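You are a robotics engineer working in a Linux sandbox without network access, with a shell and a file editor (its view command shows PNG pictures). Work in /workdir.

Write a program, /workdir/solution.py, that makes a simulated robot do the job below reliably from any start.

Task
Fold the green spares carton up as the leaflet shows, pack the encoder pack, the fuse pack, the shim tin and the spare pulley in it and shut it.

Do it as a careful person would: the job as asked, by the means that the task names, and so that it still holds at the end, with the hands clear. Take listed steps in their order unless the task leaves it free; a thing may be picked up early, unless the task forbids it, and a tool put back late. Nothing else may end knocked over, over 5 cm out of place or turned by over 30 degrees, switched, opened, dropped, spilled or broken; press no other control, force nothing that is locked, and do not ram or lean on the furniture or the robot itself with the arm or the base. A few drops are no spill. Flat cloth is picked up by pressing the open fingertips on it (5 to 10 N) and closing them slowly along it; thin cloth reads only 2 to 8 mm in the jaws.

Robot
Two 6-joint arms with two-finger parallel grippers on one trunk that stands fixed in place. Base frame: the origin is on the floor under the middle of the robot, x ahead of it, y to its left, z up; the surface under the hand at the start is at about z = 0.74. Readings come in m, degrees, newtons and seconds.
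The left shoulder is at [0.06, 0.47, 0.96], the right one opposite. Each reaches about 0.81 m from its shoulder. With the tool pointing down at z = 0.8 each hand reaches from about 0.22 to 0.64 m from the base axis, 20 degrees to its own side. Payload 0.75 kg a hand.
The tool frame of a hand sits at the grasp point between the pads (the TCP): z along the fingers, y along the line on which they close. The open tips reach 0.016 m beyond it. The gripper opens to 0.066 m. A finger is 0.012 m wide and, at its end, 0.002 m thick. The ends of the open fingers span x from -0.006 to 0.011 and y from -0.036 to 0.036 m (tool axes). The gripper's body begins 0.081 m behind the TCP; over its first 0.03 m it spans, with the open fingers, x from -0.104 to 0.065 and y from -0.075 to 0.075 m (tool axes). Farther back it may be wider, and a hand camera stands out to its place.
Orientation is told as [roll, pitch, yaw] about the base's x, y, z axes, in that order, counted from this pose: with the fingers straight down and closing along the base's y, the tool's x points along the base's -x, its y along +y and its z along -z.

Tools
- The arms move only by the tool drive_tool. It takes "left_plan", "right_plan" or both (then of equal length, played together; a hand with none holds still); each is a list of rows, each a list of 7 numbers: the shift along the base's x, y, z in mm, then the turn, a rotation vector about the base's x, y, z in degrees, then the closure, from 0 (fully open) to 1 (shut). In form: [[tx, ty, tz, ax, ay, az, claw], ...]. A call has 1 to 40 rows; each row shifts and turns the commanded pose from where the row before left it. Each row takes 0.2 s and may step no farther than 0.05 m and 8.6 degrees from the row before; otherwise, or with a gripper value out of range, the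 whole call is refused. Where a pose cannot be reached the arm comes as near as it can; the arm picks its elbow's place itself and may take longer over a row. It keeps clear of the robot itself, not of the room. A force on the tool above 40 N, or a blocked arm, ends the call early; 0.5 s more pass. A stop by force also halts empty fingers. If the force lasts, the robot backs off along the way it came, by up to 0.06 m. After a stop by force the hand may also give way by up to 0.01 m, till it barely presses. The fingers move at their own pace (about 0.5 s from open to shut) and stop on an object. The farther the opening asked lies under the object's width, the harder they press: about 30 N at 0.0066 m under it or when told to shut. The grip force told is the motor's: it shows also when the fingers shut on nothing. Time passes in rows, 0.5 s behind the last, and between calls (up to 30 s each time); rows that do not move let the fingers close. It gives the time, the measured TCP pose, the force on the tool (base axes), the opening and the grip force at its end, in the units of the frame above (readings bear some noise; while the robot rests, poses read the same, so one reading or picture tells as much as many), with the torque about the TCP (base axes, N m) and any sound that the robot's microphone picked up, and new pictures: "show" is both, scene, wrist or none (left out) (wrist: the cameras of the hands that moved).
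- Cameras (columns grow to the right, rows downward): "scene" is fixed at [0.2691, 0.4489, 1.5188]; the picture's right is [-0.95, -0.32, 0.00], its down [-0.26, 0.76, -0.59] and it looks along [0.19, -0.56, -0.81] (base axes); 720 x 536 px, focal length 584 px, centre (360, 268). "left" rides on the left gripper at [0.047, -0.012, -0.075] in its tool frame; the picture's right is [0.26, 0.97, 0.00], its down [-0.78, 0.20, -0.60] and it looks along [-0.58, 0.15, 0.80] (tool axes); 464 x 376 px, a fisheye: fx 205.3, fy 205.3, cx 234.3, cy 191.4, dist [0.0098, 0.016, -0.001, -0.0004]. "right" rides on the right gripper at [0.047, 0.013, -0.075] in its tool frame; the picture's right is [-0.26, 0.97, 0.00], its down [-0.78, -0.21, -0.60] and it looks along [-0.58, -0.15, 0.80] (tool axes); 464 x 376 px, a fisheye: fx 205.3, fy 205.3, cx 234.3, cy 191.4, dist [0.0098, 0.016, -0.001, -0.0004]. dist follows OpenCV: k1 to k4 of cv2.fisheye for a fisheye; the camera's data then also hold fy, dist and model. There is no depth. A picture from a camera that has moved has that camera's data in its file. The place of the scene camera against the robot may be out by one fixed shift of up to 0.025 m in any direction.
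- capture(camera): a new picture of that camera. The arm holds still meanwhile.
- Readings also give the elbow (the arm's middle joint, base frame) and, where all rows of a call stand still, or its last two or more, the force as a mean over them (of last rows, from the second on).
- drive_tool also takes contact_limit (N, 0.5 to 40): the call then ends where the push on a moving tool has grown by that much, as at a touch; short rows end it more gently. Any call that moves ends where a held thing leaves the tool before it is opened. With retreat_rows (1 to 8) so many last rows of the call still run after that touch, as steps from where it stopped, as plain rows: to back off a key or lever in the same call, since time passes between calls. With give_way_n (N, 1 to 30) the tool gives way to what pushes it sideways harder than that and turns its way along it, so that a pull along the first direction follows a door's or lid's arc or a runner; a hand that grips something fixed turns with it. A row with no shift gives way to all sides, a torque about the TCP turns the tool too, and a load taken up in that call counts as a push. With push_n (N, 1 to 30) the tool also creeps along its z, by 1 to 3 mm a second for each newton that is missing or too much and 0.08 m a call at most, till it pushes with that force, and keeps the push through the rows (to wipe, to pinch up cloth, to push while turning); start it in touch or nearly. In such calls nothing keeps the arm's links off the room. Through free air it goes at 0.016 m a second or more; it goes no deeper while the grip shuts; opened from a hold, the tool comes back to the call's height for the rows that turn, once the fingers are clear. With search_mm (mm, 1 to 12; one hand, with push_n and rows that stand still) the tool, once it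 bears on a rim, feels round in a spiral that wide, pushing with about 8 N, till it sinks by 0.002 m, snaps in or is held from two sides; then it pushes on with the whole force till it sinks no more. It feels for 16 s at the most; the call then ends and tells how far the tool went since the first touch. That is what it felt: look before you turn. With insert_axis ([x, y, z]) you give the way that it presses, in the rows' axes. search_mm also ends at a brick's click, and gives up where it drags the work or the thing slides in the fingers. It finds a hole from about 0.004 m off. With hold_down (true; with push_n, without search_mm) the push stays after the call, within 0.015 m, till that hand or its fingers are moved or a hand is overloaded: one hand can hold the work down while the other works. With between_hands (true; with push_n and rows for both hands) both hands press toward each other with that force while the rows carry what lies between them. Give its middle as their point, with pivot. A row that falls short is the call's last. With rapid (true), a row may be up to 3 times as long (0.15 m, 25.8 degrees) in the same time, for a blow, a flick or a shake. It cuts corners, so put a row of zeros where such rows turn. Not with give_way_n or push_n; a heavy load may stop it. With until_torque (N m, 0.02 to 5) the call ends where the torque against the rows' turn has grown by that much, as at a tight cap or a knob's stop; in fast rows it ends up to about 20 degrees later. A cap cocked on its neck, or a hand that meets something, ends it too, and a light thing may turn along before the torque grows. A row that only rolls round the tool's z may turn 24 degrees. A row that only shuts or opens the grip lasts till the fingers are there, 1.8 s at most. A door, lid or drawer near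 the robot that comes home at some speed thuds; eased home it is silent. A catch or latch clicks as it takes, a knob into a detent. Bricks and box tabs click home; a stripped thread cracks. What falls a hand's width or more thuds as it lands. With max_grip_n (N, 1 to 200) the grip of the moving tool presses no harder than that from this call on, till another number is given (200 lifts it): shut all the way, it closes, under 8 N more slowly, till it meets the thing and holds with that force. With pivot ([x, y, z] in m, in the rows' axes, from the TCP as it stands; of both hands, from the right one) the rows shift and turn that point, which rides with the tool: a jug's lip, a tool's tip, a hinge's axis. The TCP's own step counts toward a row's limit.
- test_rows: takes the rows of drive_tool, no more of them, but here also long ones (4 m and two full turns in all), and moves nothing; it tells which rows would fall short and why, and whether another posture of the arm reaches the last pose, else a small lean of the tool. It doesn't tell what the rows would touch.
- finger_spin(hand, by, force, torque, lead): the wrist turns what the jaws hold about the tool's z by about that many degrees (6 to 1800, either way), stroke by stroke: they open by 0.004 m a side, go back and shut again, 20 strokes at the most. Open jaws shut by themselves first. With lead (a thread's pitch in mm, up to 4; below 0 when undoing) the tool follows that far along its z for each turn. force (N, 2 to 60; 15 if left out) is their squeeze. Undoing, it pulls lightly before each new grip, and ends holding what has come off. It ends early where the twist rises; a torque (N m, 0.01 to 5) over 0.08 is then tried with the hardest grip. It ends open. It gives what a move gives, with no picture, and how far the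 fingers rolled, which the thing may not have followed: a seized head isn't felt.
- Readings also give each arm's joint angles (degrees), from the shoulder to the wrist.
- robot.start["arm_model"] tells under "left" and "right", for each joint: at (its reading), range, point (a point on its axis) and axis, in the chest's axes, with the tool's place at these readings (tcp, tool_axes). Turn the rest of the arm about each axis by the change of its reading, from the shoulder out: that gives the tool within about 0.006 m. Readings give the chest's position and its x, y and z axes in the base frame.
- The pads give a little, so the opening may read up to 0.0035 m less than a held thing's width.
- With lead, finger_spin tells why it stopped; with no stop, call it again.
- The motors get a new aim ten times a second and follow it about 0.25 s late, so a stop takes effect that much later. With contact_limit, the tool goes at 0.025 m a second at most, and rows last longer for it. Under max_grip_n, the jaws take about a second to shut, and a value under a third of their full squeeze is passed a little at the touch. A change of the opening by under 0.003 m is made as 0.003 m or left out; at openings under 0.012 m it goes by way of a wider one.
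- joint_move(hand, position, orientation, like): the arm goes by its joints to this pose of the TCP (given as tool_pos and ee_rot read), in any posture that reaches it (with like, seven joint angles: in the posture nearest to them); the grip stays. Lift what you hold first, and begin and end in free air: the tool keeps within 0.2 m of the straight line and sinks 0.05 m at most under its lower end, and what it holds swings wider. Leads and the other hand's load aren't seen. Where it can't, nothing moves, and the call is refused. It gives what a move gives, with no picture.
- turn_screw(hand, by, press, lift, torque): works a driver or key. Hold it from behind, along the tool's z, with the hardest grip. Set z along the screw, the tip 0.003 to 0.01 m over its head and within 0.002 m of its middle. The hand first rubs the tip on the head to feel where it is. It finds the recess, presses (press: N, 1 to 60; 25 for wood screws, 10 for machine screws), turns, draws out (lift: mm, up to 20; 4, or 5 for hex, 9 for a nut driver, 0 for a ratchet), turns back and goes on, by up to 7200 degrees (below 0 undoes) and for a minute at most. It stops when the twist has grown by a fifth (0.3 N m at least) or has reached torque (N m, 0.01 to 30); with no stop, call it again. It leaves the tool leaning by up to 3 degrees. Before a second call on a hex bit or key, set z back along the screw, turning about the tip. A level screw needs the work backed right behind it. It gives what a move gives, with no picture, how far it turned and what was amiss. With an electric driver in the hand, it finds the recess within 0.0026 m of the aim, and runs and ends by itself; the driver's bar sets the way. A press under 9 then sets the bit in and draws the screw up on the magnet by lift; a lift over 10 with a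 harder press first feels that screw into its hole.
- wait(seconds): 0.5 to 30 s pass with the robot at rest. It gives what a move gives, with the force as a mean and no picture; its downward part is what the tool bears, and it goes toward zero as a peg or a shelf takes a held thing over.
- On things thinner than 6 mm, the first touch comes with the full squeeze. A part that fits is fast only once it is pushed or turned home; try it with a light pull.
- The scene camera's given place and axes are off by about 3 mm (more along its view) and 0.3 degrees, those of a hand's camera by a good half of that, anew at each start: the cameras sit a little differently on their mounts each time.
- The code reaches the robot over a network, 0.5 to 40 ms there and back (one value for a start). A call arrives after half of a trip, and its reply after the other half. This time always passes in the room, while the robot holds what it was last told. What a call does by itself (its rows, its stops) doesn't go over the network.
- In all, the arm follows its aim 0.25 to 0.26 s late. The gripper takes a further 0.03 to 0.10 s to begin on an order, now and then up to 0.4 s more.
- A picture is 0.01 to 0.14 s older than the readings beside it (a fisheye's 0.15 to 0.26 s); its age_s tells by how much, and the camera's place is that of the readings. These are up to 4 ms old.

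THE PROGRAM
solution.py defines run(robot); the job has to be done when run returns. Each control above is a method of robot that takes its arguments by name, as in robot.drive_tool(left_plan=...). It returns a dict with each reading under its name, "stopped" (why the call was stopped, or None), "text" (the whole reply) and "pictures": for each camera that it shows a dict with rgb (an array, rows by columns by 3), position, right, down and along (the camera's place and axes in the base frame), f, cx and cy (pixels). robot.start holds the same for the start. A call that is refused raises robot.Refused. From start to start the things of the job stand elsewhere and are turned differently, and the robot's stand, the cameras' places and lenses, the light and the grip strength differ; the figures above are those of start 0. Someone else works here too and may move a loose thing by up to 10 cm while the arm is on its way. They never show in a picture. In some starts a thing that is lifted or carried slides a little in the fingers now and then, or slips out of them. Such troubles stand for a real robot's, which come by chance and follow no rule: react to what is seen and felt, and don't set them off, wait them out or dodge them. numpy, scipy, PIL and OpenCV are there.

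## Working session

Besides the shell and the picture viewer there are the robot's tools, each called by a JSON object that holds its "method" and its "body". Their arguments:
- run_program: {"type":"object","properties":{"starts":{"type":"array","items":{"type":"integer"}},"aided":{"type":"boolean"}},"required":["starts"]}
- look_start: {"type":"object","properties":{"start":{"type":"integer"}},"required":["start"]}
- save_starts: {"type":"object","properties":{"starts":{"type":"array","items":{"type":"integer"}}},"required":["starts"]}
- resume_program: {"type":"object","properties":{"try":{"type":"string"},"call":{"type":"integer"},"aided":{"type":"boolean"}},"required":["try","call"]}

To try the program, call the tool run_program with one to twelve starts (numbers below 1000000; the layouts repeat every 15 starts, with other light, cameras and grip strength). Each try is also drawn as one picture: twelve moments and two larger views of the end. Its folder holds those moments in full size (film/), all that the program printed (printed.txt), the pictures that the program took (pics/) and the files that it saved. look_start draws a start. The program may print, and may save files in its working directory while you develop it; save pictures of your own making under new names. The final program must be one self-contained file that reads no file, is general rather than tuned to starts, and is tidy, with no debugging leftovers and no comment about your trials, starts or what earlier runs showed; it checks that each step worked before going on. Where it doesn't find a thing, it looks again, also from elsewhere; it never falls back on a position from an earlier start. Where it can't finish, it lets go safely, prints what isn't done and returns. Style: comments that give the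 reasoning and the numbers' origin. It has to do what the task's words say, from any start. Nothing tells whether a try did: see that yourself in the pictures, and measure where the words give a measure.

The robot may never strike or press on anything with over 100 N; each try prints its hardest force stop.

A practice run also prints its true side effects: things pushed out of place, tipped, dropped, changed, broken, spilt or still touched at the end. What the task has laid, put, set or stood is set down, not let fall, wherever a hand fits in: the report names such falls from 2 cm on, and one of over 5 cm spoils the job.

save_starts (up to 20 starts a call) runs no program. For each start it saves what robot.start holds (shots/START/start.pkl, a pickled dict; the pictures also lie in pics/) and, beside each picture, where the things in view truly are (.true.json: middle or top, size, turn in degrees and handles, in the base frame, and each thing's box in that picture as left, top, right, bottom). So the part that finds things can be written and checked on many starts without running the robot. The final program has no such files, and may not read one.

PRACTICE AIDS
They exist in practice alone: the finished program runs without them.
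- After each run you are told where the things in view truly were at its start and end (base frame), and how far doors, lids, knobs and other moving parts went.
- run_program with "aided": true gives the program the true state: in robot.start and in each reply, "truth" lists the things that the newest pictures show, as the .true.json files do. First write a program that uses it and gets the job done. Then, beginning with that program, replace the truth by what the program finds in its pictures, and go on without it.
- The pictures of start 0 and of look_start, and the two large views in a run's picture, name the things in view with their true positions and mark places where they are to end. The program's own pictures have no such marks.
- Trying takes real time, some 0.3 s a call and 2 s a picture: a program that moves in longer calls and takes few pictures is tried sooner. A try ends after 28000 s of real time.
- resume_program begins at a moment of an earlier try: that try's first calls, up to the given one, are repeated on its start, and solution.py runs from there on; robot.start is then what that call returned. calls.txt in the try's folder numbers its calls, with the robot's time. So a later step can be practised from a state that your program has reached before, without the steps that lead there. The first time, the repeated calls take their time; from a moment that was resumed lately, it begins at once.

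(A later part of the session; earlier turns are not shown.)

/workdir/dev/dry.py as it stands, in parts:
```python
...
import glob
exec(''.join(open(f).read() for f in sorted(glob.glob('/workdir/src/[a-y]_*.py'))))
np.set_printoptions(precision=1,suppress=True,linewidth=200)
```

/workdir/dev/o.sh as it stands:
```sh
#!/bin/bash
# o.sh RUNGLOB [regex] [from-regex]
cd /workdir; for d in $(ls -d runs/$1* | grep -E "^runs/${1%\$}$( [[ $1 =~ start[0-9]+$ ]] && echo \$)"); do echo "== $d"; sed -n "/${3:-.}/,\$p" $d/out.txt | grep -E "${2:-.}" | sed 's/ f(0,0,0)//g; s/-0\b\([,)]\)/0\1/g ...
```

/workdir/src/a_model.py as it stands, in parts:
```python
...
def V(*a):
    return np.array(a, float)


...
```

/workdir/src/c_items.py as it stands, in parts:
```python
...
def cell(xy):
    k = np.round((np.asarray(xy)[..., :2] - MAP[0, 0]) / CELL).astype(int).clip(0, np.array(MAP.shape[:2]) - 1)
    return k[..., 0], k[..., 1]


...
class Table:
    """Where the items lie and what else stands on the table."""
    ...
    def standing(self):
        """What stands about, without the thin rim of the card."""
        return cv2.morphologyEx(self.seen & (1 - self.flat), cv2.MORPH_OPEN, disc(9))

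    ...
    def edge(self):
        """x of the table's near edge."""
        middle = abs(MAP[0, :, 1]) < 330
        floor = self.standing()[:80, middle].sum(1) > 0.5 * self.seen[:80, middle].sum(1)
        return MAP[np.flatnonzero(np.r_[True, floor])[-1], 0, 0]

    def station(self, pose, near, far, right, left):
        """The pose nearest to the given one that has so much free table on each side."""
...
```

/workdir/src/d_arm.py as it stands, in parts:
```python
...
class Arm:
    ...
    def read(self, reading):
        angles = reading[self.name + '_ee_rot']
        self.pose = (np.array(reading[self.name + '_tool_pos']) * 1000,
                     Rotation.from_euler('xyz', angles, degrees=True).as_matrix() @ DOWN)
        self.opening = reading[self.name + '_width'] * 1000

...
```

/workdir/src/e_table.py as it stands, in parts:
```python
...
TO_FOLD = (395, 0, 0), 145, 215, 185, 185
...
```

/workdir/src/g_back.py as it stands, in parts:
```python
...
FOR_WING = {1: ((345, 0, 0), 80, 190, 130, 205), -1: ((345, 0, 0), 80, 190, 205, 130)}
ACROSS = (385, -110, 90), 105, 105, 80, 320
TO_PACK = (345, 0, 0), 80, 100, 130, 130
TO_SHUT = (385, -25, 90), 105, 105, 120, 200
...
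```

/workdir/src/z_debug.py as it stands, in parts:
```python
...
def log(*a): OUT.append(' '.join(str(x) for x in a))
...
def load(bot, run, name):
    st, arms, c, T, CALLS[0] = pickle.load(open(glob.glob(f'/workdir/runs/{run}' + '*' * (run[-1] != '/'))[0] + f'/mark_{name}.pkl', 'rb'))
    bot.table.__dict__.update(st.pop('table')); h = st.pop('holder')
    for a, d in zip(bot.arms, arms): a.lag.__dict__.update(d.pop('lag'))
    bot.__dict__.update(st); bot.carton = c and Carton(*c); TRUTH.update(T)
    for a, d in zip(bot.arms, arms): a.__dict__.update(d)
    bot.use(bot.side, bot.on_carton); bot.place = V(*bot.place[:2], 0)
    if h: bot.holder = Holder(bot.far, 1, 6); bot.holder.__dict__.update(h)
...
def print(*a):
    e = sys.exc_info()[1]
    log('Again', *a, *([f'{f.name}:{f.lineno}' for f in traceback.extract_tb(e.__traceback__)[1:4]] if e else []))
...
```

{"method": "run_program", "body": {"starts": [0,1,6,12,13,4], "aided": true}}

```text
start 0: the program ran to its end; ended at 1058 s after 598 calls; force stops 0; side effects: none; picture: runs/064_start0/film.png
truly, at the start (base frame, m): green spares carton middle [0.386, 0.016, 0.741], turned -96.0 degrees; encoder pack middle [0.357, 0.216, 0.749], turned 75.0 degrees; green spares carton inside top [0.388, 0.015, 0.743], turned -96.0 degrees; fuse pack middle [0.584, -0.201, 0.749], turned 51.0 degrees; shim tin middle [0.363, -0.15, 0.749], turned -88.0 degrees; spare pulley middle [0.477, 0.218, 0.748], turned 172.0 degrees; green spares carton right side middle [0.375, -0.097, 0.741], turned to 0.0 degrees (shut 90.0, open 0.0); green spares carton right back ear middle [0.457, -0.105, 0.741], turned to 0.0 degrees (shut 90.0, open 0.0); green spares carton right front ear middle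 [0.29, -0.088, 0.741], turned to -0.0 degrees (shut 90.0, open 0.0); green spares carton back wall middle [0.469, 0.007, 0.741], turned to -0.0 degrees (shut 90.0, open 0.0); green spares carton right lid wing middle [0.539, -0.104, 0.741], turned to 0.0 degrees (shut 90.0, open 0.0); green spares carton front wall middle [0.304, 0.024, 0.741], turned to -0.0 degrees (shut 90.0, open 0.0); green spares carton left front ear middle [0.313, 0.137, 0.741], turned to -0.0 degrees (shut 90.0, open 0.0); green spares carton wall top middle [0.279, 0.027, 0.741], turned to -0.0 degrees (shut 90.0, open 0.0); green spares carton lid middle [0.547, -0.001, 0.741], turned to -0.0 degrees (shut 90.0, open 0.0); green spares carton left side middle [0.398, 0.128, 0.741], turned to 0.0 degrees (shut 90.0, open 0.0)
truly, at the end (base frame, m): green spares carton wall top middle [0.397, -0.073, 0.785], turned to 85.4 degrees (shut 90.0, open 0.0); green spares carton front wall middle [0.397, -0.076, 0.763], turned to 89.3 degrees (shut 90.0, open 0.0); yellow tray middle [0.405, 0.32, 0.752], turned -180.0 degrees; green spares carton lid flap middle [0.398, -0.064, 0.769], turned to 87.0 degrees (shut 90.0, open 0.0); green spares carton inner wall middle [0.397, -0.069, 0.764], turned to 93.6 degrees (shut 90.0, open 0.0); green spares carton back wall middle [0.402, 0.048, 0.763], turned to 87.0 degrees (shut 90.0, open 0.0); scrap tray middle [0.505, -0.32, 0.754], turned -90.0 degrees; green spares carton lid middle [0.4, -0.007, 0.785], turned to 92.3 degrees (shut 90.0, open 0.0); green spares carton right side middle [0.491, -0.018, 0.763], turned to 90.3 degrees (shut 90.0, open 0.0); green spares carton left lid wing middle [0.314, -0.006, 0.769], turned to 93.5 degrees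 (shut 90.0, open 0.0); green spares carton left side middle [0.309, -0.01, 0.763], turned to 90.7 degrees (shut 90.0, open 0.0); green wheel middle [0.455, -0.48, 0.901], turned -90.0 degrees; roller spacer middle [0.455, -0.48, 0.882], turned -90.0 degrees; roller bearing middle [0.455, -0.48, 0.937], turned -90.0 degrees; orange wheel middle [0.455, -0.48, 0.863], turned -90.0 degrees; roller thumb nut middle [0.455, -0.48, 0.95], turned -90.0 degrees
truly, parts that move: green spares carton right side turns from 90 (shut) to 0 (open) degrees: 0 at the start, 0 to 160.5 on the way, 90.3 at the end; green spares carton right back ear turns from 90 (shut) to 0 (open) degrees: 0 at the start, -78.2 to 153 on the way, 89.4 at the end; green spares carton right front ear turns from 90 (shut) to 0 (open) degrees: -0 at the start, -78.3 to 135 on the way, 89.5 at the end; green spares carton back wall turns from 90 (shut) to 0 (open) degrees: -0 at the start, -0.8 to 90.6 on the way, 87 at the end; green spares carton right lid wing turns from 90 (shut) to 0 (open) degrees: 0 at the start, 0 to 166.1 on the way, 97.5 at the end; green spares carton front wall turns from 90 (shut) to 0 (open) degrees: -0 at the start, -0 to 90.7 on the way, 89.3 at the end; green spares carton left front ear turns from 90 (shut) to 0 (open) degrees: -0 at the start, -76.8 to 143.9 on the way, 89.6 at the end; green spares carton wall top turns from 90 (shut) to 0 (open) degrees: -0 at the start, -0 to 98.1 on the way, 85.4 at the end

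start 1: the program ran to its end; ended at 546 s after 325 calls; force stops 1, the hardest at 40 N; side effects: none; picture: runs/064_start1/film.png
truly, at the start (base frame, m): green spares carton middle [0.362, 0.058, 0.741], turned -95.0 degrees; encoder pack middle [0.614, 0.195, 0.749], turned 67.0 degrees; green spares carton inside top [0.363, 0.057, 0.743], turned -95.0 degrees; fuse pack middle [0.483, -0.164, 0.749], turned -27.0 degrees; shim tin middle [0.281, -0.13, 0.749], turned 125.0 degrees; spare pulley middle [0.265, 0.32, 0.748], turned 142.0 degrees; green spares carton right side middle [0.352, -0.055, 0.741], turned to 0.0 degrees (shut 90.0, open 0.0); green spares carton right front ear middle [0.267, -0.048, 0.741], turned to -0.0 degrees (shut 90.0, open 0.0); green spares carton right back ear middle [0.435, -0.062, 0.741], turned to 0.0 degrees (shut 90.0, open 0.0); green spares carton left side middle [0.371, 0.17, 0.741], turned to 0.0 degrees (shut 90.0, open 0.0); green spares carton front wall middle [0.279, 0.064, 0.741], turned to -0.0 degrees (shut 90.0, open 0.0); green spares carton back wall middle [0.445, 0.051, 0.741], turned to -0.0 degrees (shut 90.0, open 0.0); green spares carton left front ear middle [0.286, 0.177, 0.741], turned to -0.0 degrees (shut 90.0, open 0.0); green spares carton wall top middle [0.254, 0.066, 0.741], turned to -0.0 degrees (shut 90.0, open 0.0); green spares carton right lid wing middle [0.517, -0.058, 0.741], turned to 0.0 degrees (shut 90.0, open 0.0); green spares carton left back ear middle [0.453, 0.163, 0.741], turned to 0.0 degrees (shut 90.0, open 0.0)
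truly, at the end (base frame, m): green spares carton middle [0.432, -0.011, 0.742], turned -102.0 degrees; encoder pack middle [0.613, 0.251, 0.749], turned -1.0 degrees; green spares carton inside top [0.434, -0.011, 0.743], turned -102.0 degrees; fuse pack middle [0.386, -0.249, 0.749], turned 0.0 degrees; shim tin middle [0.278, -0.25, 0.749], turned 125.0 degrees; spare pulley middle [0.265, 0.32, 0.748], turned 142.0 degrees; green spares carton back wall middle [0.514, -0.028, 0.742], turned to -0.0 degrees (shut 90.0, open 0.0); green spares carton left back ear middle [0.529, 0.079, 0.764], turned to -44.4 degrees (shut 90.0, open 0.0); green spares carton left side middle [0.451, 0.078, 0.763], turned to 92.1 degrees (shut 90.0, open 0.0); green spares carton right side middle [0.413, -0.099, 0.763], turned to 92.1 degrees (shut 90.0, open 0.0); green spares carton lid middle [0.59, -0.044, 0.742], turned to 0.0 degrees (shut 90.0, open 0.0); green spares carton right front ear middle [0.361, -0.061, 0.762], turned to 88.5 degrees (shut 90.0, open 0.0); green spares carton right back ear middle [0.487, -0.129, 0.763], turned to -35.1 degrees (shut 90.0, open 0.0); green spares carton left front ear middle [0.388, 0.064, 0.762], turned to 88.5 degrees (shut 90.0, open 0.0); green spares carton left lid wing middle [0.614, 0.056, 0.742], turned to 1.3 degrees (shut 90.0, open 0.0); green spares carton front wall middle [0.359, 0.005, 0.759], turned to 51.8 degrees (shut 90.0, open 0.0)
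truly, parts that move: green spares carton right side turns from 90 (shut) to 0 (open) degrees: 0 at the start, 0 to 160.3 on the way, 92.1 at the end; green spares carton right front ear turns from 90 (shut) to 0 (open) degrees: -0 at the start, -77.5 to 142 on the way, 88.5 at the end; green spares carton right back ear turns from 90 (shut) to 0 (open) degrees: 0 at the start, -77.5 to 0 on the way, -35.1 at the end; green spares carton left side turns from 90 (shut) to 0 (open) degrees: 0 at the start, 0 to 160.5 on the way, 92.1 at the end; green spares carton front wall turns from 90 (shut) to 0 (open) degrees: -0 at the start, -0 to 90.7 on the way, 51.8 at the end; green spares carton back wall turns from 90 (shut) to 0 (open) degrees: -0 at the start, -0.7 to 11.2 on the way, -0 at the end; green spares carton left front ear turns from 90 (shut) to 0 (open) degrees: -0 at the start, -78.2 to 139.6 on the way, 88.5 at the end; green spares carton wall top turns from 90 (shut) to 0 (open) degrees: -0 at the start, -1.9 to 86.7 on the way, 23.4 at the end

start 6: the program ran to its end; ended at 785 s after 436 calls; force stops 0; side effects: none; picture: runs/064_start6/film.png
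truly, at the start (base frame, m): green spares carton middle [0.389, 0.121, 0.741], turned -88.0 degrees; encoder pack middle [0.413, 0.32, 0.749], turned -14.0 degrees; green spares carton inside top [0.391, 0.121, 0.743], turned -88.0 degrees; fuse pack middle [0.472, -0.077, 0.749], turned 106.0 degrees; shim tin middle [0.308, -0.143, 0.749], turned 119.0 degrees; spare pulley middle [0.489, 0.302, 0.748], turned 88.0 degrees; green spares carton right front ear middle [0.307, 0.005, 0.741], turned to -0.0 degrees (shut 90.0, open 0.0); green spares carton right side middle [0.392, 0.008, 0.741], turned to 0.0 degrees (shut 90.0, open 0.0); green spares carton wall top middle [0.281, 0.117, 0.741], turned to -0.0 degrees (shut 90.0, open 0.0); green spares carton inner wall middle [0.256, 0.117, 0.741], turned to 0.0 degrees (shut 90.0, open 0.0); green spares carton front wall middle [0.306, 0.118, 0.741], turned to -0.0 degrees (shut 90.0, open 0.0); green spares carton right back ear middle [0.475, 0.01, 0.741], turned to 0.0 degrees (shut 90.0, open 0.0); green spares carton left front ear middle [0.3, 0.231, 0.741], turned to -0.0 degrees (shut 90.0, open 0.0); green spares carton left side middle [0.386, 0.234, 0.741], turned to 0.0 degrees (shut 90.0, open 0.0); green spares carton back wall middle [0.472, 0.123, 0.741], turned to -0.0 degrees (shut 90.0, open 0.0); scrap tray middle [0.505, -0.22, 0.754], turned -90.0 degrees
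truly, at the end (base frame, m): green spares carton middle [0.343, 0.007, 0.742], turned -88.0 degrees; encoder pack middle [0.413, 0.32, 0.749], turned -14.0 degrees; green spares carton inside top [0.345, 0.007, 0.743], turned -88.0 degrees; fuse pack middle [0.387, -0.223, 0.749], turned -178.0 degrees; shim tin middle [0.283, -0.227, 0.749], turned 119.0 degrees; spare pulley middle [0.489, 0.302, 0.748], turned 88.0 degrees; green spares carton right lid wing middle [0.467, -0.074, 0.827], turned to 94.6 degrees (shut 90.0, open 0.0); green spares carton left lid wing middle [0.461, 0.097, 0.827], turned to 95.9 degrees (shut 90.0, open 0.0); green spares carton right side middle [0.347, -0.084, 0.763], turned to 91.8 degrees (shut 90.0, open 0.0); green spares carton right back ear middle [0.404, -0.057, 0.762], turned to 89.0 degrees (shut 90.0, open 0.0); scrap tray middle [0.505, -0.22, 0.754], turned -90.0 degrees; green spares carton left side middle [0.34, 0.098, 0.763], turned to 91.8 degrees (shut 90.0, open 0.0); green wheel middle [0.455, -0.38, 0.901], turned -90.0 degrees; roller spacer middle [0.455, -0.38, 0.882], turned -90.0 degrees; roller spacer middle [0.455, -0.38, 0.92], turned -90.0 degrees; roller bearing middle [0.455, -0.38, 0.937], turned -90.0 degrees
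truly, parts that move: green spares carton right front ear turns from 90 (shut) to 0 (open) degrees: -0 at the start, -77.6 to 141.7 on the way, 89.6 at the end; green spares carton right side turns from 90 (shut) to 0 (open) degrees: 0 at the start, 0 to 160.4 on the way, 91.8 at the end; green spares carton wall top turns from 90 (shut) to 0 (open) degrees: -0 at the start, -0 to 95 on the way, 82.9 at the end; green spares carton inner wall turns from 90 (shut) to 0 (open) degrees: 0 at the start, 0 to 109.2 on the way, 96.1 at the end; green spares carton front wall turns from 90 (shut) to 0 (open) degrees: -0 at the start, -0 to 90.7 on the way, 89.4 at the end; green spares carton right back ear turns from 90 (shut) to 0 (open) degrees: 0 at the start, -77.6 to 153.7 on the way, 89 at the end; green spares carton left front ear turns from 90 (shut) to 0 (open) degrees: -0 at the start, -75.3 to 141.5 on the way, 89.6 at the end; green spares carton left side turns from 90 (shut) to 0 (open) degrees: 0 at the start, 0 to 159.5 on the way, 91.8 at the end

start 12: the program ran to its end; ended at 1324 s after 760 calls; force stops 0; side effects: rol scrap was pushed out of place; picture: runs/064_start12/film.png
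truly, at the start (base frame, m): green spares carton middle [0.402, 0.104, 0.741], turned -69.0 degrees; encoder pack middle [0.38, 0.312, 0.749], turned -115.0 degrees; green spares carton inside top [0.404, 0.105, 0.743], turned -69.0 degrees; fuse pack middle [0.536, -0.042, 0.749], turned -166.0 degrees; shim tin middle [0.34, -0.104, 0.749], turned 12.0 degrees; spare pulley middle [0.304, 0.338, 0.748], turned -174.0 degrees; green spares carton right front ear middle [0.363, -0.032, 0.741], turned to -0.0 degrees (shut 90.0, open 0.0); green spares carton inner wall middle [0.279, 0.057, 0.741], turned to -0.0 degrees (shut 90.0, open 0.0); green spares carton wall top middle [0.302, 0.066, 0.741], turned to -0.0 degrees (shut 90.0, open 0.0); green spares carton front wall middle [0.325, 0.074, 0.741], turned to -0.0 degrees (shut 90.0, open 0.0); green spares carton right side middle [0.443, -0.001, 0.741], turned to 0.0 degrees (shut 90.0, open 0.0); green spares carton left front ear middle [0.282, 0.179, 0.741], turned to -0.0 degrees (shut 90.0, open 0.0); green spares carton left side middle [0.362, 0.21, 0.741], turned to 0.0 degrees (shut 90.0, open 0.0); green spares carton left back ear middle [0.439, 0.239, 0.741], turned to 0.0 degrees (shut 90.0, open 0.0); green spares carton right back ear middle [0.52, 0.029, 0.741], turned to 0.0 degrees (shut 90.0, open 0.0); green spares carton back wall middle [0.48, 0.134, 0.741], turned to -0.0 degrees (shut 90.0, open 0.0)
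truly, at the end (base frame, m): green spares carton inside top [0.383, -0.024, 0.743], turned -1.0 degrees; green spares carton wall top middle [0.382, -0.084, 0.785], turned to 84.5 degrees (shut 90.0, open 0.0); green spares carton front wall middle [0.382, -0.088, 0.763], turned to 89.3 degrees (shut 90.0, open 0.0); green spares carton lid flap middle [0.382, -0.076, 0.768], turned to 86.7 degrees (shut 90.0, open 0.0); green spares carton inner wall middle [0.382, -0.081, 0.764], turned to 94.5 degrees (shut 90.0, open 0.0); green spares carton lid middle [0.383, -0.019, 0.785], turned to 92.7 degrees (shut 90.0, open 0.0); green spares carton right side middle [0.474, -0.028, 0.763], turned to 91.5 degrees (shut 90.0, open 0.0); green wheel middle [0.505, -0.38, 0.901], turned -90.0 degrees; roller spacer middle [0.505, -0.38, 0.882], turned -90.0 degrees; roller spacer middle [0.505, -0.38, 0.92], turned -90.0 degrees; orange wheel middle [0.505, -0.38, 0.863], turned -90.0 degrees; roller bearing middle [0.505, -0.38, 0.937], turned -90.0 degrees; roller thumb nut middle [0.505, -0.38, 0.95], turned -90.0 degrees; roller spacer middle [0.505, -0.38, 0.845], turned -90.0 degrees; green wheel middle [0.505, -0.38, 0.826], turned -90.0 degrees; green spares carton left lid wing middle [0.296, -0.02, 0.769], turned to 91.8 degrees (shut 90.0, open 0.0)
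truly, parts that move: green spares carton right front ear turns from 90 (shut) to 0 (open) degrees: -0 at the start, -77.4 to 138.9 on the way, 89.6 at the end; green spares carton inner wall turns from 90 (shut) to 0 (open) degrees: -0 at the start, -0 to 109.3 on the way, 94.5 at the end; green spares carton wall top turns from 90 (shut) to 0 (open) degrees: -0 at the start, -0 to 96.8 on the way, 84.5 at the end; green spares carton front wall turns from 90 (shut) to 0 (open) degrees: -0 at the start, -0 to 90.7 on the way, 89.3 at the end; green spares carton right side turns from 90 (shut) to 0 (open) degrees: 0 at the start, 0 to 160.3 on the way, 91.5 at the end; green spares carton left front ear turns from 90 (shut) to 0 (open) degrees: -0 at the start, -78.3 to 141.8 on the way, 89.6 at the end; green spares carton left side turns from 90 (shut) to 0 (open) degrees: 0 at the start, 0 to 160.5 on the way, 91.7 at the end; green spares carton left back ear turns from 90 (shut) to 0 (open) degrees: 0 at the start, -78.2 to 157.8 on the way, 89.4 at the end

start 13: the program ran to its end; ended at 1160 s after 675 calls; force stops 1, the hardest at 40 N; side effects: none; picture: runs/064_start13/film.png
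truly, at the start (base frame, m): green spares carton middle [0.401, -0.005, 0.741], turned -90.0 degrees; encoder pack middle [0.282, 0.165, 0.749], turned -58.0 degrees; green spares carton inside top [0.403, -0.005, 0.743], turned -90.0 degrees; fuse pack middle [0.343, -0.231, 0.749], turned -85.0 degrees; shim tin middle [0.512, -0.162, 0.749], turned 178.0 degrees; spare pulley middle [0.508, 0.212, 0.748], turned -80.0 degrees; green spares carton left front ear middle [0.315, 0.108, 0.741], turned to -0.0 degrees (shut 90.0, open 0.0); green spares carton left side middle [0.4, 0.109, 0.741], turned to 0.0 degrees (shut 90.0, open 0.0); green spares carton front wall middle [0.318, -0.005, 0.741], turned to -0.0 degrees (shut 90.0, open 0.0); green spares carton wall top middle [0.293, -0.005, 0.741], turned to -0.0 degrees (shut 90.0, open 0.0); green spares carton inner wall middle [0.269, -0.005, 0.741], turned to 0.0 degrees (shut 90.0, open 0.0); green spares carton left back ear middle [0.483, 0.109, 0.741], turned to 0.0 degrees (shut 90.0, open 0.0); green spares carton right front ear middle [0.316, -0.118, 0.741], turned to -0.0 degrees (shut 90.0, open 0.0); green spares carton right side middle [0.402, -0.118, 0.741], turned to 0.0 degrees (shut 90.0, open 0.0); yellow tray middle [0.405, 0.32, 0.752], turned -180.0 degrees; green spares carton back wall middle [0.484, -0.004, 0.741], turned to -0.0 degrees (shut 90.0, open 0.0)
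truly, at the end (base frame, m): green spares carton middle [0.407, -0.047, 0.741], turned 1.0 degrees; encoder pack middle [0.359, -0.062, 0.752], turned 90.0 degrees; green spares carton inside top [0.407, -0.045, 0.743], turned 1.0 degrees; fuse pack middle [0.468, -0.06, 0.752], turned 87.0 degrees; shim tin middle [0.408, -0.021, 0.752], turned -94.0 degrees; spare pulley middle [0.416, -0.076, 0.751], turned 22.0 degrees; green spares carton lid middle [0.406, 0.025, 0.83], turned to 54.4 degrees (shut 90.0, open 0.0); green spares carton wall top middle [0.408, -0.106, 0.785], turned to 78.7 degrees (shut 90.0, open 0.0); green spares carton lid flap middle [0.407, 0.006, 0.901], turned to -6.3 degrees (shut 90.0, open 0.0); green spares carton front wall middle [0.408, -0.109, 0.763], turned to 89.5 degrees (shut 90.0, open 0.0); green spares carton inner wall middle [0.408, -0.102, 0.765], turned to 100.1 degrees (shut 90.0, open 0.0); green spares carton left lid wing middle [0.32, 0.008, 0.828], turned to 89.7 degrees (shut 90.0, open 0.0); green spares carton back wall middle [0.406, 0.028, 0.759], turned to 52.1 degrees (shut 90.0, open 0.0); green spares carton left back ear middle [0.34, 0.011, 0.762], turned to 89.1 degrees (shut 90.0, open 0.0); green spares carton right back ear middle [0.473, 0.009, 0.762], turned to 97.2 degrees (shut 90.0, open 0.0); green spares carton left side middle [0.317, -0.048, 0.763], turned to 91.8 degrees (shut 90.0, open 0.0)
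truly, parts that move: green spares carton left front ear turns from 90 (shut) to 0 (open) degrees: -0 at the start, -78.3 to 141.2 on the way, 89.6 at the end; green spares carton left side turns from 90 (shut) to 0 (open) degrees: 0 at the start, 0 to 160.5 on the way, 91.8 at the end; green spares carton front wall turns from 90 (shut) to 0 (open) degrees: -0 at the start, -0 to 90.7 on the way, 89.5 at the end; green spares carton wall top turns from 90 (shut) to 0 (open) degrees: -0 at the start, -0 to 97.7 on the way, 78.7 at the end; green spares carton inner wall turns from 90 (shut) to 0 (open) degrees: 0 at the start, 0 to 109.7 on the way, 100.1 at the end; green spares carton left back ear turns from 90 (shut) to 0 (open) degrees: 0 at the start, -78.3 to 154.8 on the way, 89.1 at the end; green spares carton right front ear turns from 90 (shut) to 0 (open) degrees: -0 at the start, -78.9 to 143.5 on the way, 89.6 at the end; green spares carton right side turns from 90 (shut) to 0 (open) degrees: 0 at the start, 0 to 160.7 on the way, 91.8 at the end

start 4: the program ran to its end; ended at 1144 s after 647 calls; force stops 0; side effects: none; picture: runs/064_start4/film.png
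truly, at the start (base frame, m): green spares carton middle [0.369, 0.091, 0.741], turned -120.0 degrees; encoder pack middle [0.635, 0.189, 0.749], turned -83.0 degrees; green spares carton inside top [0.37, 0.091, 0.743], turned -120.0 degrees; fuse pack middle [0.323, -0.188, 0.749], turned 45.0 degrees; shim tin middle [0.294, -0.06, 0.749], turned 4.0 degrees; spare pulley middle [0.293, 0.294, 0.748], turned -43.0 degrees; green spares carton right back ear middle [0.383, -0.048, 0.741], turned to 0.0 degrees (shut 90.0, open 0.0); green spares carton left side middle [0.426, 0.189, 0.741], turned to 0.0 degrees (shut 90.0, open 0.0); green spares carton left front ear middle [0.352, 0.232, 0.741], turned to -0.0 degrees (shut 90.0, open 0.0); green spares carton right side middle [0.312, -0.006, 0.741], turned to 0.0 degrees (shut 90.0, open 0.0); green spares carton right lid wing middle [0.459, -0.08, 0.741], turned to 0.0 degrees (shut 90.0, open 0.0); green spares carton left back ear middle [0.497, 0.147, 0.741], turned to 0.0 degrees (shut 90.0, open 0.0); green spares carton back wall middle [0.441, 0.05, 0.741], turned to -0.0 degrees (shut 90.0, open 0.0); green spares carton right front ear middle [0.238, 0.037, 0.741], turned to -0.0 degrees (shut 90.0, open 0.0); yellow tray middle [0.405, 0.42, 0.752], turned -180.0 degrees; green spares carton front wall middle [0.297, 0.133, 0.741], turned to -0.0 degrees (shut 90.0, open 0.0)
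truly, at the end (base frame, m): green spares carton inside top [0.392, -0.022, 0.743], turned -2.0 degrees; green spares carton wall top middle [0.389, -0.083, 0.785], turned to 84.3 degrees (shut 90.0, open 0.0); green spares carton front wall middle [0.389, -0.086, 0.763], turned to 89.3 degrees (shut 90.0, open 0.0); green spares carton inner wall middle [0.389, -0.079, 0.764], turned to 94.7 degrees (shut 90.0, open 0.0); green spares carton lid flap middle [0.389, -0.074, 0.766], turned to 86.1 degrees (shut 90.0, open 0.0); scrap tray middle [0.505, -0.22, 0.754], turned -90.0 degrees; green wheel middle [0.455, -0.38, 0.901], turned -90.0 degrees; roller spacer middle [0.455, -0.38, 0.92], turned -90.0 degrees; roller spacer middle [0.455, -0.38, 0.882], turned -90.0 degrees; roller bearing middle [0.455, -0.38, 0.937], turned -90.0 degrees; orange wheel middle [0.455, -0.38, 0.863], turned -90.0 degrees; roller thumb nut middle [0.455, -0.38, 0.95], turned -90.0 degrees; roller spacer middle [0.455, -0.38, 0.845], turned -90.0 degrees; green wheel middle [0.455, -0.38, 0.826], turned -90.0 degrees; green spares carton lid middle [0.392, -0.017, 0.784], turned to 93.4 degrees (shut 90.0, open 0.0); roller spacer middle [0.455, -0.38, 0.807], turned -90.0 degrees
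truly, parts that move: green spares carton right back ear turns from 90 (shut) to 0 (open) degrees: 0 at the start, -77.4 to 160 on the way, 89.4 at the end; green spares carton left side turns from 90 (shut) to 0 (open) degrees: 0 at the start, 0 to 160.1 on the way, 89.5 at the end; green spares carton left front ear turns from 90 (shut) to 0 (open) degrees: -0 at the start, -76.1 to 137.6 on the way, 89.5 at the end; green spares carton right side turns from 90 (shut) to 0 (open) degrees: 0 at the start, 0 to 160.2 on the way, 91.5 at the end; green spares carton right lid wing turns from 90 (shut) to 0 (open) degrees: 0 at the start, 0 to 163.2 on the way, 97.1 at the end; green spares carton left back ear turns from 90 (shut) to 0 (open) degrees: 0 at the start, -76.1 to 157.8 on the way, 89.3 at the end; green spares carton back wall turns from 90 (shut) to 0 (open) degrees: -0 at the start, -0.4 to 90.7 on the way, 87.1 at the end; green spares carton right front ear turns from 90 (shut) to 0 (open) degrees: -0 at the start, -77.4 to 144.6 on the way, 89.6 at the end
```

```bash
cd /workdir; W=190 dev/o.sh 064 "Again|FAIL|CRASH|END|packed|end\+30"
```

```text
== runs/064_start0
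packed {'enc': '(-11,49,2)', 'fus': '(26,-51,0)', 'shi': '(33,1,1)', 'spa': '(-21,-11,-1)'}
   >> #87 end+30 true (400,-14,88) est None  lbe=89 rbe=89 wt=85 iw=94 bw=87 l=92 llw=94 rlw=98 lf=87
END t=1058 calls=598 pics=88 real=946 cpu=28 from 18:20:17
== runs/064_start1
Again Trying to roll the inner wall in and lock it: the tabs have not clicked lock_front:1552 press_tabs_home:1545
Again Trying to roll the inner wall in and lock it: the carton does not look as expected lock_front:1550 square_sides:1491 approach:954
Again Trying to roll the inner wall in and lock it: stopped in row 7 (left hand): the force on the tool passed its limit at 40 N (the readings are from after the stop); the commanded pose is
Again Trying to roll the inner wall in and lock it: the left arm cannot reach lock_front:1551 roll_inner_wall:1502 hold:1241
FAIL gave up: roll the inner wall in and lock it 2114
END t=546 calls=325 pics=49 real=500 cpu=25 from 18:20:16
== runs/064_start12
Again Trying to fold the right wing: the right wing stands at 44 degrees only fold_wing:1714 check_fold:1311
Again Trying to fold the right wing: the right wing stands at 71 degrees only fold_wing:1714 check_fold:1311
Again Trying to fold the right wing: the right wing stands at 69 degrees only fold_wing:1714 check_fold:1311
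Again Trying to pack the spare pulley: the spare pulley is not to be seen in the carton pack:1780 put_in:1805
Again Trying to pack the spare pulley: the spare pulley is not to be seen in the carton pack:1780 put_in:1805
Again Trying to pack the spare pulley: the spare pulley is not where it was seen pack:1780 put_in:1789 pick_up:1120
packed {'enc': '(-16,46,0)', 'fus': '(24,-50,1)', 'shi': '(34,2,-1)', 'spa': '(-23,-8,-1)'}
   >> #125 end+30 true (383,-26,89) est None  lbe=89 rbe=90 wt=84 iw=94 bw=87 l=93 llw=92 rlw=98 lf=87
END t=1324 calls=760 pics=126 real=1183 cpu=47 from 18:20:07
== runs/064_start13
packed {'enc': '(-7,50,180)', 'fus': '(27,-48,2)', 'shi': '(35,1,0)', 'spa': '(-18,-7,1)'}
Again Trying to shut the lid: the lid has not stayed shut shut_lid:1887
Again Trying to shut the lid: stopped in row 1 (left hand): the force on the tool passed its limit at 40 N (the readings are from after the stop); the commanded pose is now the measured one 
Again Trying to shut the lid: the lid has not stayed shut shut_lid:1887
Again Trying to shut the lid: the lid has not stayed shut shut_lid:1887
FAIL gave up: shut the lid 2114
END t=1160 calls=675 pics=109 real=1109 cpu=38 from 18:20:07
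== runs/064_start4
Again Trying to pack the encoder pack: the left arm cannot reach pack:1780 put_in:1791 lay_aside:1184
Again Trying to pack the shim tin: the shim tin is not to be seen in the carton pack:1780 put_in:1805
packed {'enc': '(-10,50,179)', 'fus': '(27,-49,2)', 'shi': '(31,-5,0)', 'spa': '(-18,-9,1)'}
   >> #95 end+30 true (391,-24,88) est None  lbe=89 rbe=89 wt=84 iw=95 bw=87 l=93 llw=100 rlw=97 lf=86
END t=1144 calls=647 pics=96 real=1035 cpu=31 from 18:20:08
== runs/064_start6
CRASH Traceback (most recent call last):
END t=785 calls=436 pics=61 real=723 cpu=22 from 18:20:07
```

```bash
cd /workdir; cp -r src dev/src_064; tail -12 runs/064_start6/out.txt | cut -c1-150; python3 -c "
import cv2,pickle,numpy as np
a=[pickle.load(open(f'runs/064_start{s}/log.pkl','rb'))[-1]['pic']['rgb'] for s in (0,4,12)]
cv2.imwrite('/tmp/m.png',(255*(np.hstack(a)/255)**.7).astype('u1')[...,::-1])"; W=170 dev/o.sh 064_start1 "roll_inner|press_tabs|>>|Again" "MARK front" | sed -E 's/ [LR]\([0-9]+,-[0-9]+,[0-9]\) e.*-15\).*//; s/ fix\([^)]*\)//' | head -32
```

```text
    seen = put_in(bot, name)
  File "solution.py", line 1789, in put_in
    grasp = pick_up(bot, name, to_pack=True)
  File "solution.py", line 1106, in pick_up
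    pose, grasp = bot.table.items[name], choose_grasp(bot, name, to_pack) or choose_grasp(bot, name, False)
                                         ~~~~~~~~~~~~^^^^^^^^^^^^^^^^^^^^
  File "solution.py", line 1080, in choose_grasp
    leans = [PACKING_LEAN] * (span == width and tight < 10) if to_pack else range(-36, 37, 12)
            ~~~~~~~~~~~~~~~^~~~~~~~~~~~~~~~~~~~~~~~~~~~~~~~
TypeError: can't multiply sequence by non-int of type 'numpy.bool'

END t=785 calls=436 pics=61 real=723 cpu=22 from 18:20:07
== runs/064_start1
   >> #29 square_sides:1491 r m0.95 true (389,9,-2) est (2.6,-5.6,-0.7)  ls=84 rs=84 lfe=82 rfe=82~78 lbe=-45 rbe=-41 fw=50
   >> #30 square_sides:1491 l m0.94 true (389,9,-2) est (2.5,-5.6,-0.6)  ls=84 rs=84 lfe=82 rfe=82 lbe=-45 rbe=-41 fw=50
   >> #31 hold:1235 l m0.78 true (392,9,-2) est (0.2,-4.0,0.4)  ls=92 rs=92 lfe=88~81 rfe=88~84 lbe=-45 rbe=-41 fw=49
[392] roll_inner_wall:1517 R(-150,57,81) e(0.6,0.9,0.3) F(-2,7,2) w24/0 
   >> #32 roll_inner_wall:1517 r m0.84 true (392,8,-2) est (-1.0,2.0,-0.2)  ls=92 rs=92 lfe=88~81 rfe=88 lbe=-45 rbe=-41 fw=49
[393] roll_inner_wall:1518 R(-152,57,49) e(-1.0,0.7,-1.0) F(0,-1,3) w24/0 
[395] roll_inner_wall:1519 R(-95,57,81) e(3.9,0.7,1.0) f(2,0,0) F(-5,7,1) w24/0 
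[396] roll_inner_wall:1520 R(-96,58,81) e(6.3,2.1,0.4) f(3,0,0) F(-2,1,-1) w56/0
[397] roll_inner_wall:1520 R(-83,58,82) e(7.4,2.2,0.8) f(4,0,-1) F(-6,8,1) w56/0
[398] roll_inner_wall:1520 R(-73,58,79) e(1.6,2.2,1.4) f(3,0,-3) F(-7,9,4) w55/0
[399] roll_inner_wall:1520 R(-61,58,70) e(2.2,2.3,-0.0) f(2,-1,-6) F(-5,7,6) w56/0
[400] roll_inner_wall:1520 R(-54,57,57) e(2.0,1.9,-2.3) f(0,-2,-8) F(-4,6,6) w56/0
[400] roll_inner_wall:1520 R(-52,57,47) e(0.8,1.5,-0.7) f(-1,-2,-8) F(0,1,8) w56/0
[401] roll_inner_wall:1520 R(-56,57,34) e(-2.7,1.6,-3.8) f(-2,-2,-9) F(3,2,8) w56/0
[402] roll_inner_wall:1520 R(-61,55,28) e(-4.8,0.0,-3.4) f(-3,-3,-7) F(3,2,6) w56/0
[403] roll_inner_wall:1521 R(-40,56,29) e(0.7,0.8,0.9) f(2,0,-3) F(-8,8,5) w44/1
[404] roll_inner_wall:1521 R(-41,56,20) e(3.4,0.6,0.3) f(2,0,-4) F(-3,0,3) w48/1
[405] roll_inner_wall:1521 R(-45,56,11) e(-1.3,0.7,-3.0) f(2,0,-4) F(-3,1,3) w38/1
[406] roll_inner_wall:1521 R(-44,56,9) e(-0.6,0.8,0.2) f(2,0,0) F(-7,7,4) w38/2
[407] roll_inner_wall:1521 R(-44,55,9) e(0.2,-0.7,2.7) f(2,0,1) F(-5,3,5) w36/2
[409] roll_inner_wall:1524 R(-59,55,5) e(-0.3,-1.4,-0.4) f(0,0,2) F(5,-9,-6) w25/32 
[416] press_tabs_home:1536 L(-56,-60,80) e(-0.1,-0.2,-0.4) F(7,6,-4) w66/0 !!NEAR {'hands': 5}
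   >> #33 press_tabs_home:1536 l m0.83 true (399,13,-1) est (-7.5,-3.3,-0.4)  ls=92 rs=80~90 lfe=89 rfe=84~90 lbe=-44 rbe=-38 fw=69~90 
[417] press_tabs_home:1537 L(-63,-57,55) e(-6.8,3.0,0.2) F(-8,-5,3) w0/25 
[418] press_tabs_home:1537 L(-59,-58,55) e(-2.6,1.7,-0.1) F(-7,-5,4) w0/25 
[419] press_tabs_home:1537 L(-57,-58,55) e(-1.2,2.2,0.5) F(-2,1,2) w0/25 
[422] press_tabs_home:1538 L(-70,-80,15) e(-13.8,-19.8,-31.2) f(0,0,-26) F(-3,-1,2) w0/25 
[424] press_tabs_home:1539 R(-54,48,21) e(5.4,-6.6,16.0) F(-1,2,3) w20/1 
[426] press_tabs_home:1541 L(-64,-88,21) e(1.7,-3.7,-2.4) F(3,3,-5) w0/25 
[428] press_tabs_home:1542 R(-55,48,90) e(-0.5,0.0,-1.1) F(1,-1,-5) w20/1 L(-55,-93,98) e(1.3,-3.2,-1.7) F(-1,0,-6) w66/0 
Again Trying to roll the inner wall in and lock it: the tabs have not clicked lock_front:1552 press_tabs_home:1545
```

View /tmp/m.png

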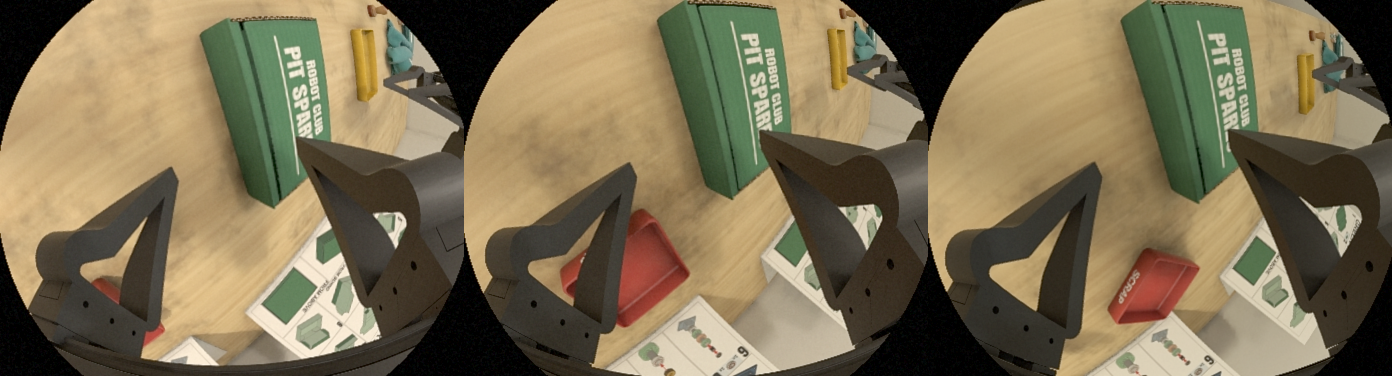

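```bash
cd /workdir; for s in 1 0 4 6 12 13; do echo "-- $s"; W=400 dev/o.sh 064_start$s "roll_inner_wall:15(19|2)" | grep -v == | head -15 | sed -E 's/.*roll_inner_wall:[0-9]+ R\(([-0-9]+),[-0-9]+,([-0-9]+)\) e\(([-0-9]+)[.0-9]*,[^,]*,([-0-9]+)[.0-9]*\)( f\([^)]*\))? F\([^)]*\) w([0-9]+).*/\1,\2(\3,\4)w\6/' | tr '\n' ' '; echo; W=400 dev/o.sh 064_start$s ">>.*(roll_inner|press_tabs_home:1536)" | grep -v == | head -2 | sed -E 's/.*fix/fix/; s/ [lr][fb]e=[-0-9~]*//g'; done; grep -m1 "#33" runs/064_start1/out.txt | cut -c120-; python3 dev/mont.py 064_start1 32,33 2 464 >/dev/null
```

```text
-- 1
-95,81(3,1)w24 -96,81(6,0)w56 -83,82(7,0)w56 -73,79(1,1)w55 -61,70(2,-0)w56 -54,57(2,-2)w56 -52,47(0,-0)w56 -56,34(-2,-3)w56 -61,28(-4,-3)w56 -40,29(0,0)w44 -41,20(3,0)w48 -45,11(-1,-3)w38 -44,9(-0,0)w38 -44,9(0,2)w36 -59,5(-0,-0)w25 
fix(1.6,-3.4,2.1,-0.2,0.3,1.1) true (392,8,-2) est (-1.0,2.0,-0.2)  ls=92 rs=92 fw=49
fix(-3.6,-1.5,-0.8,-0.9,-1.1,-1.1) true (399,13,-1) est (-7.5,-3.3,-0.4)  ls=92 rs=80~90 fw=69~90 wt=17~75 iw=36~105
-- 0
-94,81(5,1)w24 -93,81(9,-0)w56 -81,82(8,0)w56 -71,77(2,-0)w56 -63,70(0,-0)w56 -56,58(-0,-1)w56 -54,48(-1,0)w56 -56,37(-2,-0)w56 -61,28(-5,-3)w56 -41,27(-0,-1)w45 -44,22(0,2)w39 -44,16(0,0)w38 -44,9(-0,-5)w39 -44,9(0,-0)w39 -45,8(0,0)w37 
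fix(1.3,-1.5,2.5,2.2,1.7,-1.2) true (397,11,-10) est (4.0,1.4,2.4)  ls=92 rs=92 fw=50
fix(-0.9,0.8,0.9,-0.6,0.3,0.1) true (399,11,-10) est (1.0,2.1,2.6) tilt 1 wt=73 iw=108
-- 4
-97,82(2,2)w23 -95,83(7,1)w56 -83,84(7,2)w56 -75,78(-0,0)w56 -68,69(-4,-1)w56 -59,55(-2,-4)w56 -57,45(-3,-2)w56 -58,31(-4,-7)w57 -56,29(-0,-2)w57 -39,31(2,2)w44 -42,22(2,2)w37 -41,15(2,1)w38 -42,9(2,-0)w38 -41,6(0,0)w37 -41,4(0,0)w36 
fix(-2.6,-5.5,0.4,-0.2,1.1,-0.9) true (395,29,-5) est (-4.4,-1.1,-1.8)  ls=92 rs=92 fw=50
fix(-1.0,-1.1,-0.7,0.3,2.0,0.8) true (398,29,-5) est (-2.6,-4.6,-1.9)  wt=71~75 iw=109~105
-- 6
-96,81(3,1)w24 -95,81(6,-0)w56 -81,83(8,1)w56 -70,78(4,0)w56 -63,69(0,-0)w56 -57,57(-1,-2)w56 -55,47(-2,-0)w56 -58,34(-4,-3)w56 -60,31(-4,-1)w56 -41,27(0,-0)w43 -43,20(1,0)w38 -42,15(1,0)w37 -42,12(1,2)w37 -44,5(0,-0)w35 -56,5(1,0)w8 
fix(-1.1,0.8,-4.8,-1.2,-3.8,2.9) true (403,52,-6) est (-2.3,-3.0,0.9)  ls=92 rs=92 fw=50
fix(1.1,-2.1,-0.3,-0.3,-1.6,-0.2) true (401,53,-5) est (2.4,-0.9,-0.2)  wt=71~75 iw=109~105
-- 12
-98,83(1,2)w24 -97,83(5,1)w56 -85,82(5,-0)w56 -72,77(2,-0)w56 -62,68(1,-2)w56 -57,59(-0,-0)w56 -55,45(-1,-2)w56 -55,36(-1,-2)w56 -59,30(-2,-1)w57 -41,27(-0,-1)w44 -44,20(0,0)w38 -44,16(0,1)w39 -43,13(1,3)w39 -46,9(0,0)w34 -46,3(-0,-2)w34 
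fix(5.9,-3.4,0.7,-1.1,0.4,2.0) true (397,33,-3) est (3.0,6.7,1.1)  ls=92 rs=92 fw=50
fix(1.6,2.2,3.0,-1.5,-1.1,-1.5) true (396,31,-3) est (5.0,4.8,2.2)  wt=71~75 iw=109~105
-- 13
-96,81(3,1)w24 -96,82(5,0)w56 -83,82(6,0)w56 -72,77(1,-0)w56 -62,68(1,-1)w56 -57,57(-0,-2)w56 -56,46(-2,-1)w56 -55,38(-1,-0)w56 -61,28(-5,-3)w56 -40,28(1,0)w45 -43,23(1,2)w38 -43,14(1,-0)w39 -44,9(0,-0)w36 -43,8(1,2)w37 -56,6(1,1)w8 
fix(0.7,-6.2,1.5,-1.9,0.5,-1.7) true (394,5,-3) est (-2.7,3.5,0.6)  ls=92 rs=92 fw=50
fix(-2.1,-0.9,-2.3,1.2,-0.8,-0.8) true (395,6,-2) est (-0.2,-1.4,-0.3)  wt=71~75 iw=110~105
rs=80~90 lfe=89 rfe=84~90 lbe=-44 rbe=-38 fw=69~90 wt=17~75 iw=36~105
```

View /tmp/m.png

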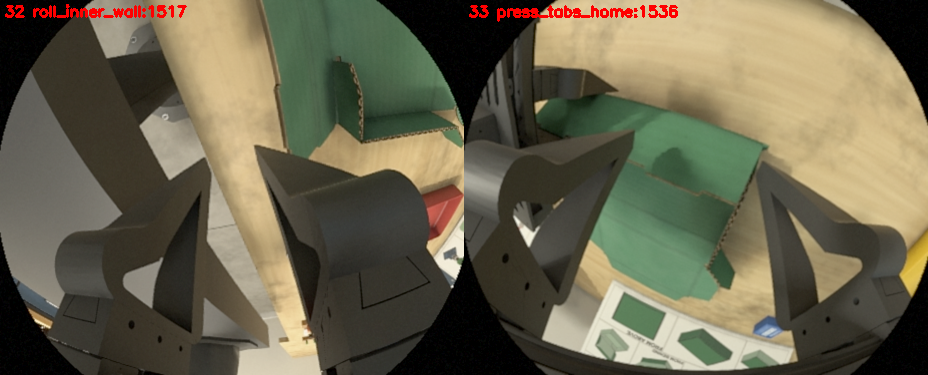

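```bash
cd /workdir; grep "MARK front" runs/064_start1/out.txt; grep -n -E " 40[2-6]\.[0-9]" runs/064_start1/calls.txt | cut -c1-260 | head; W=250 dev/o.sh 064_start12 "fold_flap|>>|Again|carry|lower_lid" "MARK wing1" | sed -E 's/ L\(1[34].,-?[0-9]+,[0-9]\) e.*-14\).*//; s/ fix\([^)]*\)//' | cut -c1-130 | head -24
```

```text
MARK front call 202 t 361.7
232:232 402.8 s drive_tool
233:233 404.1 s drive_tool
234:234 405.3 s drive_tool
235:235 406.1 s drive_tool
== runs/064_start12
[629] fold_flap:1690 R(145,157,21) e(-1.0,0.7,-1.2) F(-5,2,4) w66/0 
   >> #51 fold_flap:1690 r m0.87 true (348,-4,-2) est (4.4,-3.5,0.2)  lbe=88 rbe=95 bw=14 llw=92
[633] lower_lid:1667 L(136,-17,52) e(-1.1,-1.6,0.6) F(1,2,2) w50/0 
   >> #52 lower_lid:1667 l m0.73 true (348,-4,-2) est (4.3,-3.2,0.6)  lbe=88 rbe=95 bw=14 llw=92
[634] lower_lid:1668 L(140,-16,21) e(1.9,-0.8,0.3) F(-10,-8,3) w50/0 
[636] fold_flap:1692 R(161,132,21) e(7.8,-3.4,12.3) F(-6,4,12) w64/0 
[637] fold_flap:1692 R(161,134,21) e(7.7,-1.7,11.5) F(1,0,14) w63/0 
[638] fold_flap:1692 R(161,134,20) e(7.6,-1.5,11.3) F(1,0,17) w63/0 
[640] fold_flap:1693 R(162,113,3) e(0.1,1.7,1.2) F(-10,9,15) w65/0 
[644] fold_flap:1695 R(147,81,21) e(-15.3,-21.1,0.1) f(0,-6,4) F(1,0,-5) w66/0 
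[645] fold_flap:1698 R(145,76,23) e(-16.6,-20.9,-0.8) f(0,-7,2) F(1,1,-4) w66/0
[646] fold_flap:1698 R(149,74,27) e(-12.3,-14.9,1.4) f(-1,-3,4) F(0,1,-4) w66/0
[647] fold_flap:1698 R(156,74,27) e(-6.2,-8.3,1.9) f(0,-2,3) F(-6,5,3) w66/0
[647] fold_flap:1698 R(159,72,21) e(-3.3,-3.0,-0.5) f(0,-2,2) F(-7,5,4) w66/0
[648] fold_flap:1698 R(157,64,16) e(-4.5,-5.5,-0.9) f(1,-2,2) F(-6,6,4) w66/0
[649] fold_flap:1698 R(158,63,11) e(-3.3,-3.2,-0.3) f(-1,-1,3) F(-6,5,4) w66/0
[650] fold_flap:1698 R(160,62,13) e(-1.4,-3.4,1.0) f(0,0,2) F(-3,3,2) w66/0
[661] fold_flap:1700 R(160,94,18) e(-2.1,0.3,-6.3) F(8,-6,-6) w66/0 
[663] fold_flap:1701 R(150,124,99) e(-1.2,0.5,-3.4) F(8,-4,-5) w66/0 
[666] fold_flap:1703 L(134,-17,47) e(-1.1,-0.9,-4.0) F(12,9,-6) w50/0 
[670] fold_flap:1704 L(53,-239,150) e(0.5,-0.5,-0.2) F(8,4,-2) w66/0 
   >> #53 fold_wing:1714 r m0.89 true (348,-4,-2) est (2.5,-0.3,0.7)  lbe=88 rbe=94 bw=13 llw=92 rlw=0~44
Again Trying to fold the right wing: the right wing stands at 44 degrees only fold_wing:1714 check_fold:1311
```

```bash
cd /workdir; cat > dev/map.py <<'E'
# map.py RUN... : standing maps at mark 'aside' -> /tmp/m.png
import sys,glob,pickle
exec(''.join(open(f).read() for f in sorted(glob.glob('/workdir/src/[a-y]_*.py'))))
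ims=[]
for r in sys.argv[1:]:
    st=pickle.load(open(f'/workdir/runs/{r}/mark_aside.pkl','rb'))[0]; t=Table(); t.__dict__.update(st['table'])
    im=np.dstack([t.standing()*255, t.seen*90, (t.seen&(1-t.flat))*160]).astype('u1')
    for y in (-200,0,200): im[:,cell(V(200,y))[1]]=128
    for x in (300,400,500): im[cell(V(x,0))[0]]=128
    ims.append(im[::-1,::-1]); print(r,t.edge(),*[t.station(*s)[:2] for s in (TO_FOLD,FOR_WING[1],FOR_WING[-1],ACROSS,TO_PACK,TO_SHUT)])
ims+=[0*ims[0]]*(len(ims)%2)
cv2.imwrite('/tmp/m.png',cv2.resize(np.vstack([np.hstack(ims[i:i+2]) for i in range(0,len(ims),2)])[...,::-1],None,fx=.85,fy=.85,interpolation=cv2.INTER_AREA))
E
python3 dev/map.py 064_start12 064_start4 064_start6 064_start1
```

```text
064_start12 264.5 [409.5  30. ] [345.   0.] [345.   0.] [ 385. -110.] [345.   0.] [385. -25.]
064_start4 200.0 [395.  10.] [345.   0.] [345.  25.] [ 385. -100.] [345.   0.] [385. -25.]
064_start6 200.0 [395.  25.] [345.   0.] [345.  40.] [385. -85.] [345.   0.] [385. -25.]
064_start1 203.0 [395.   0.] [345.   0.] [345.   0.] [ 385. -110.] [345.   0.] [385. -25.]
```

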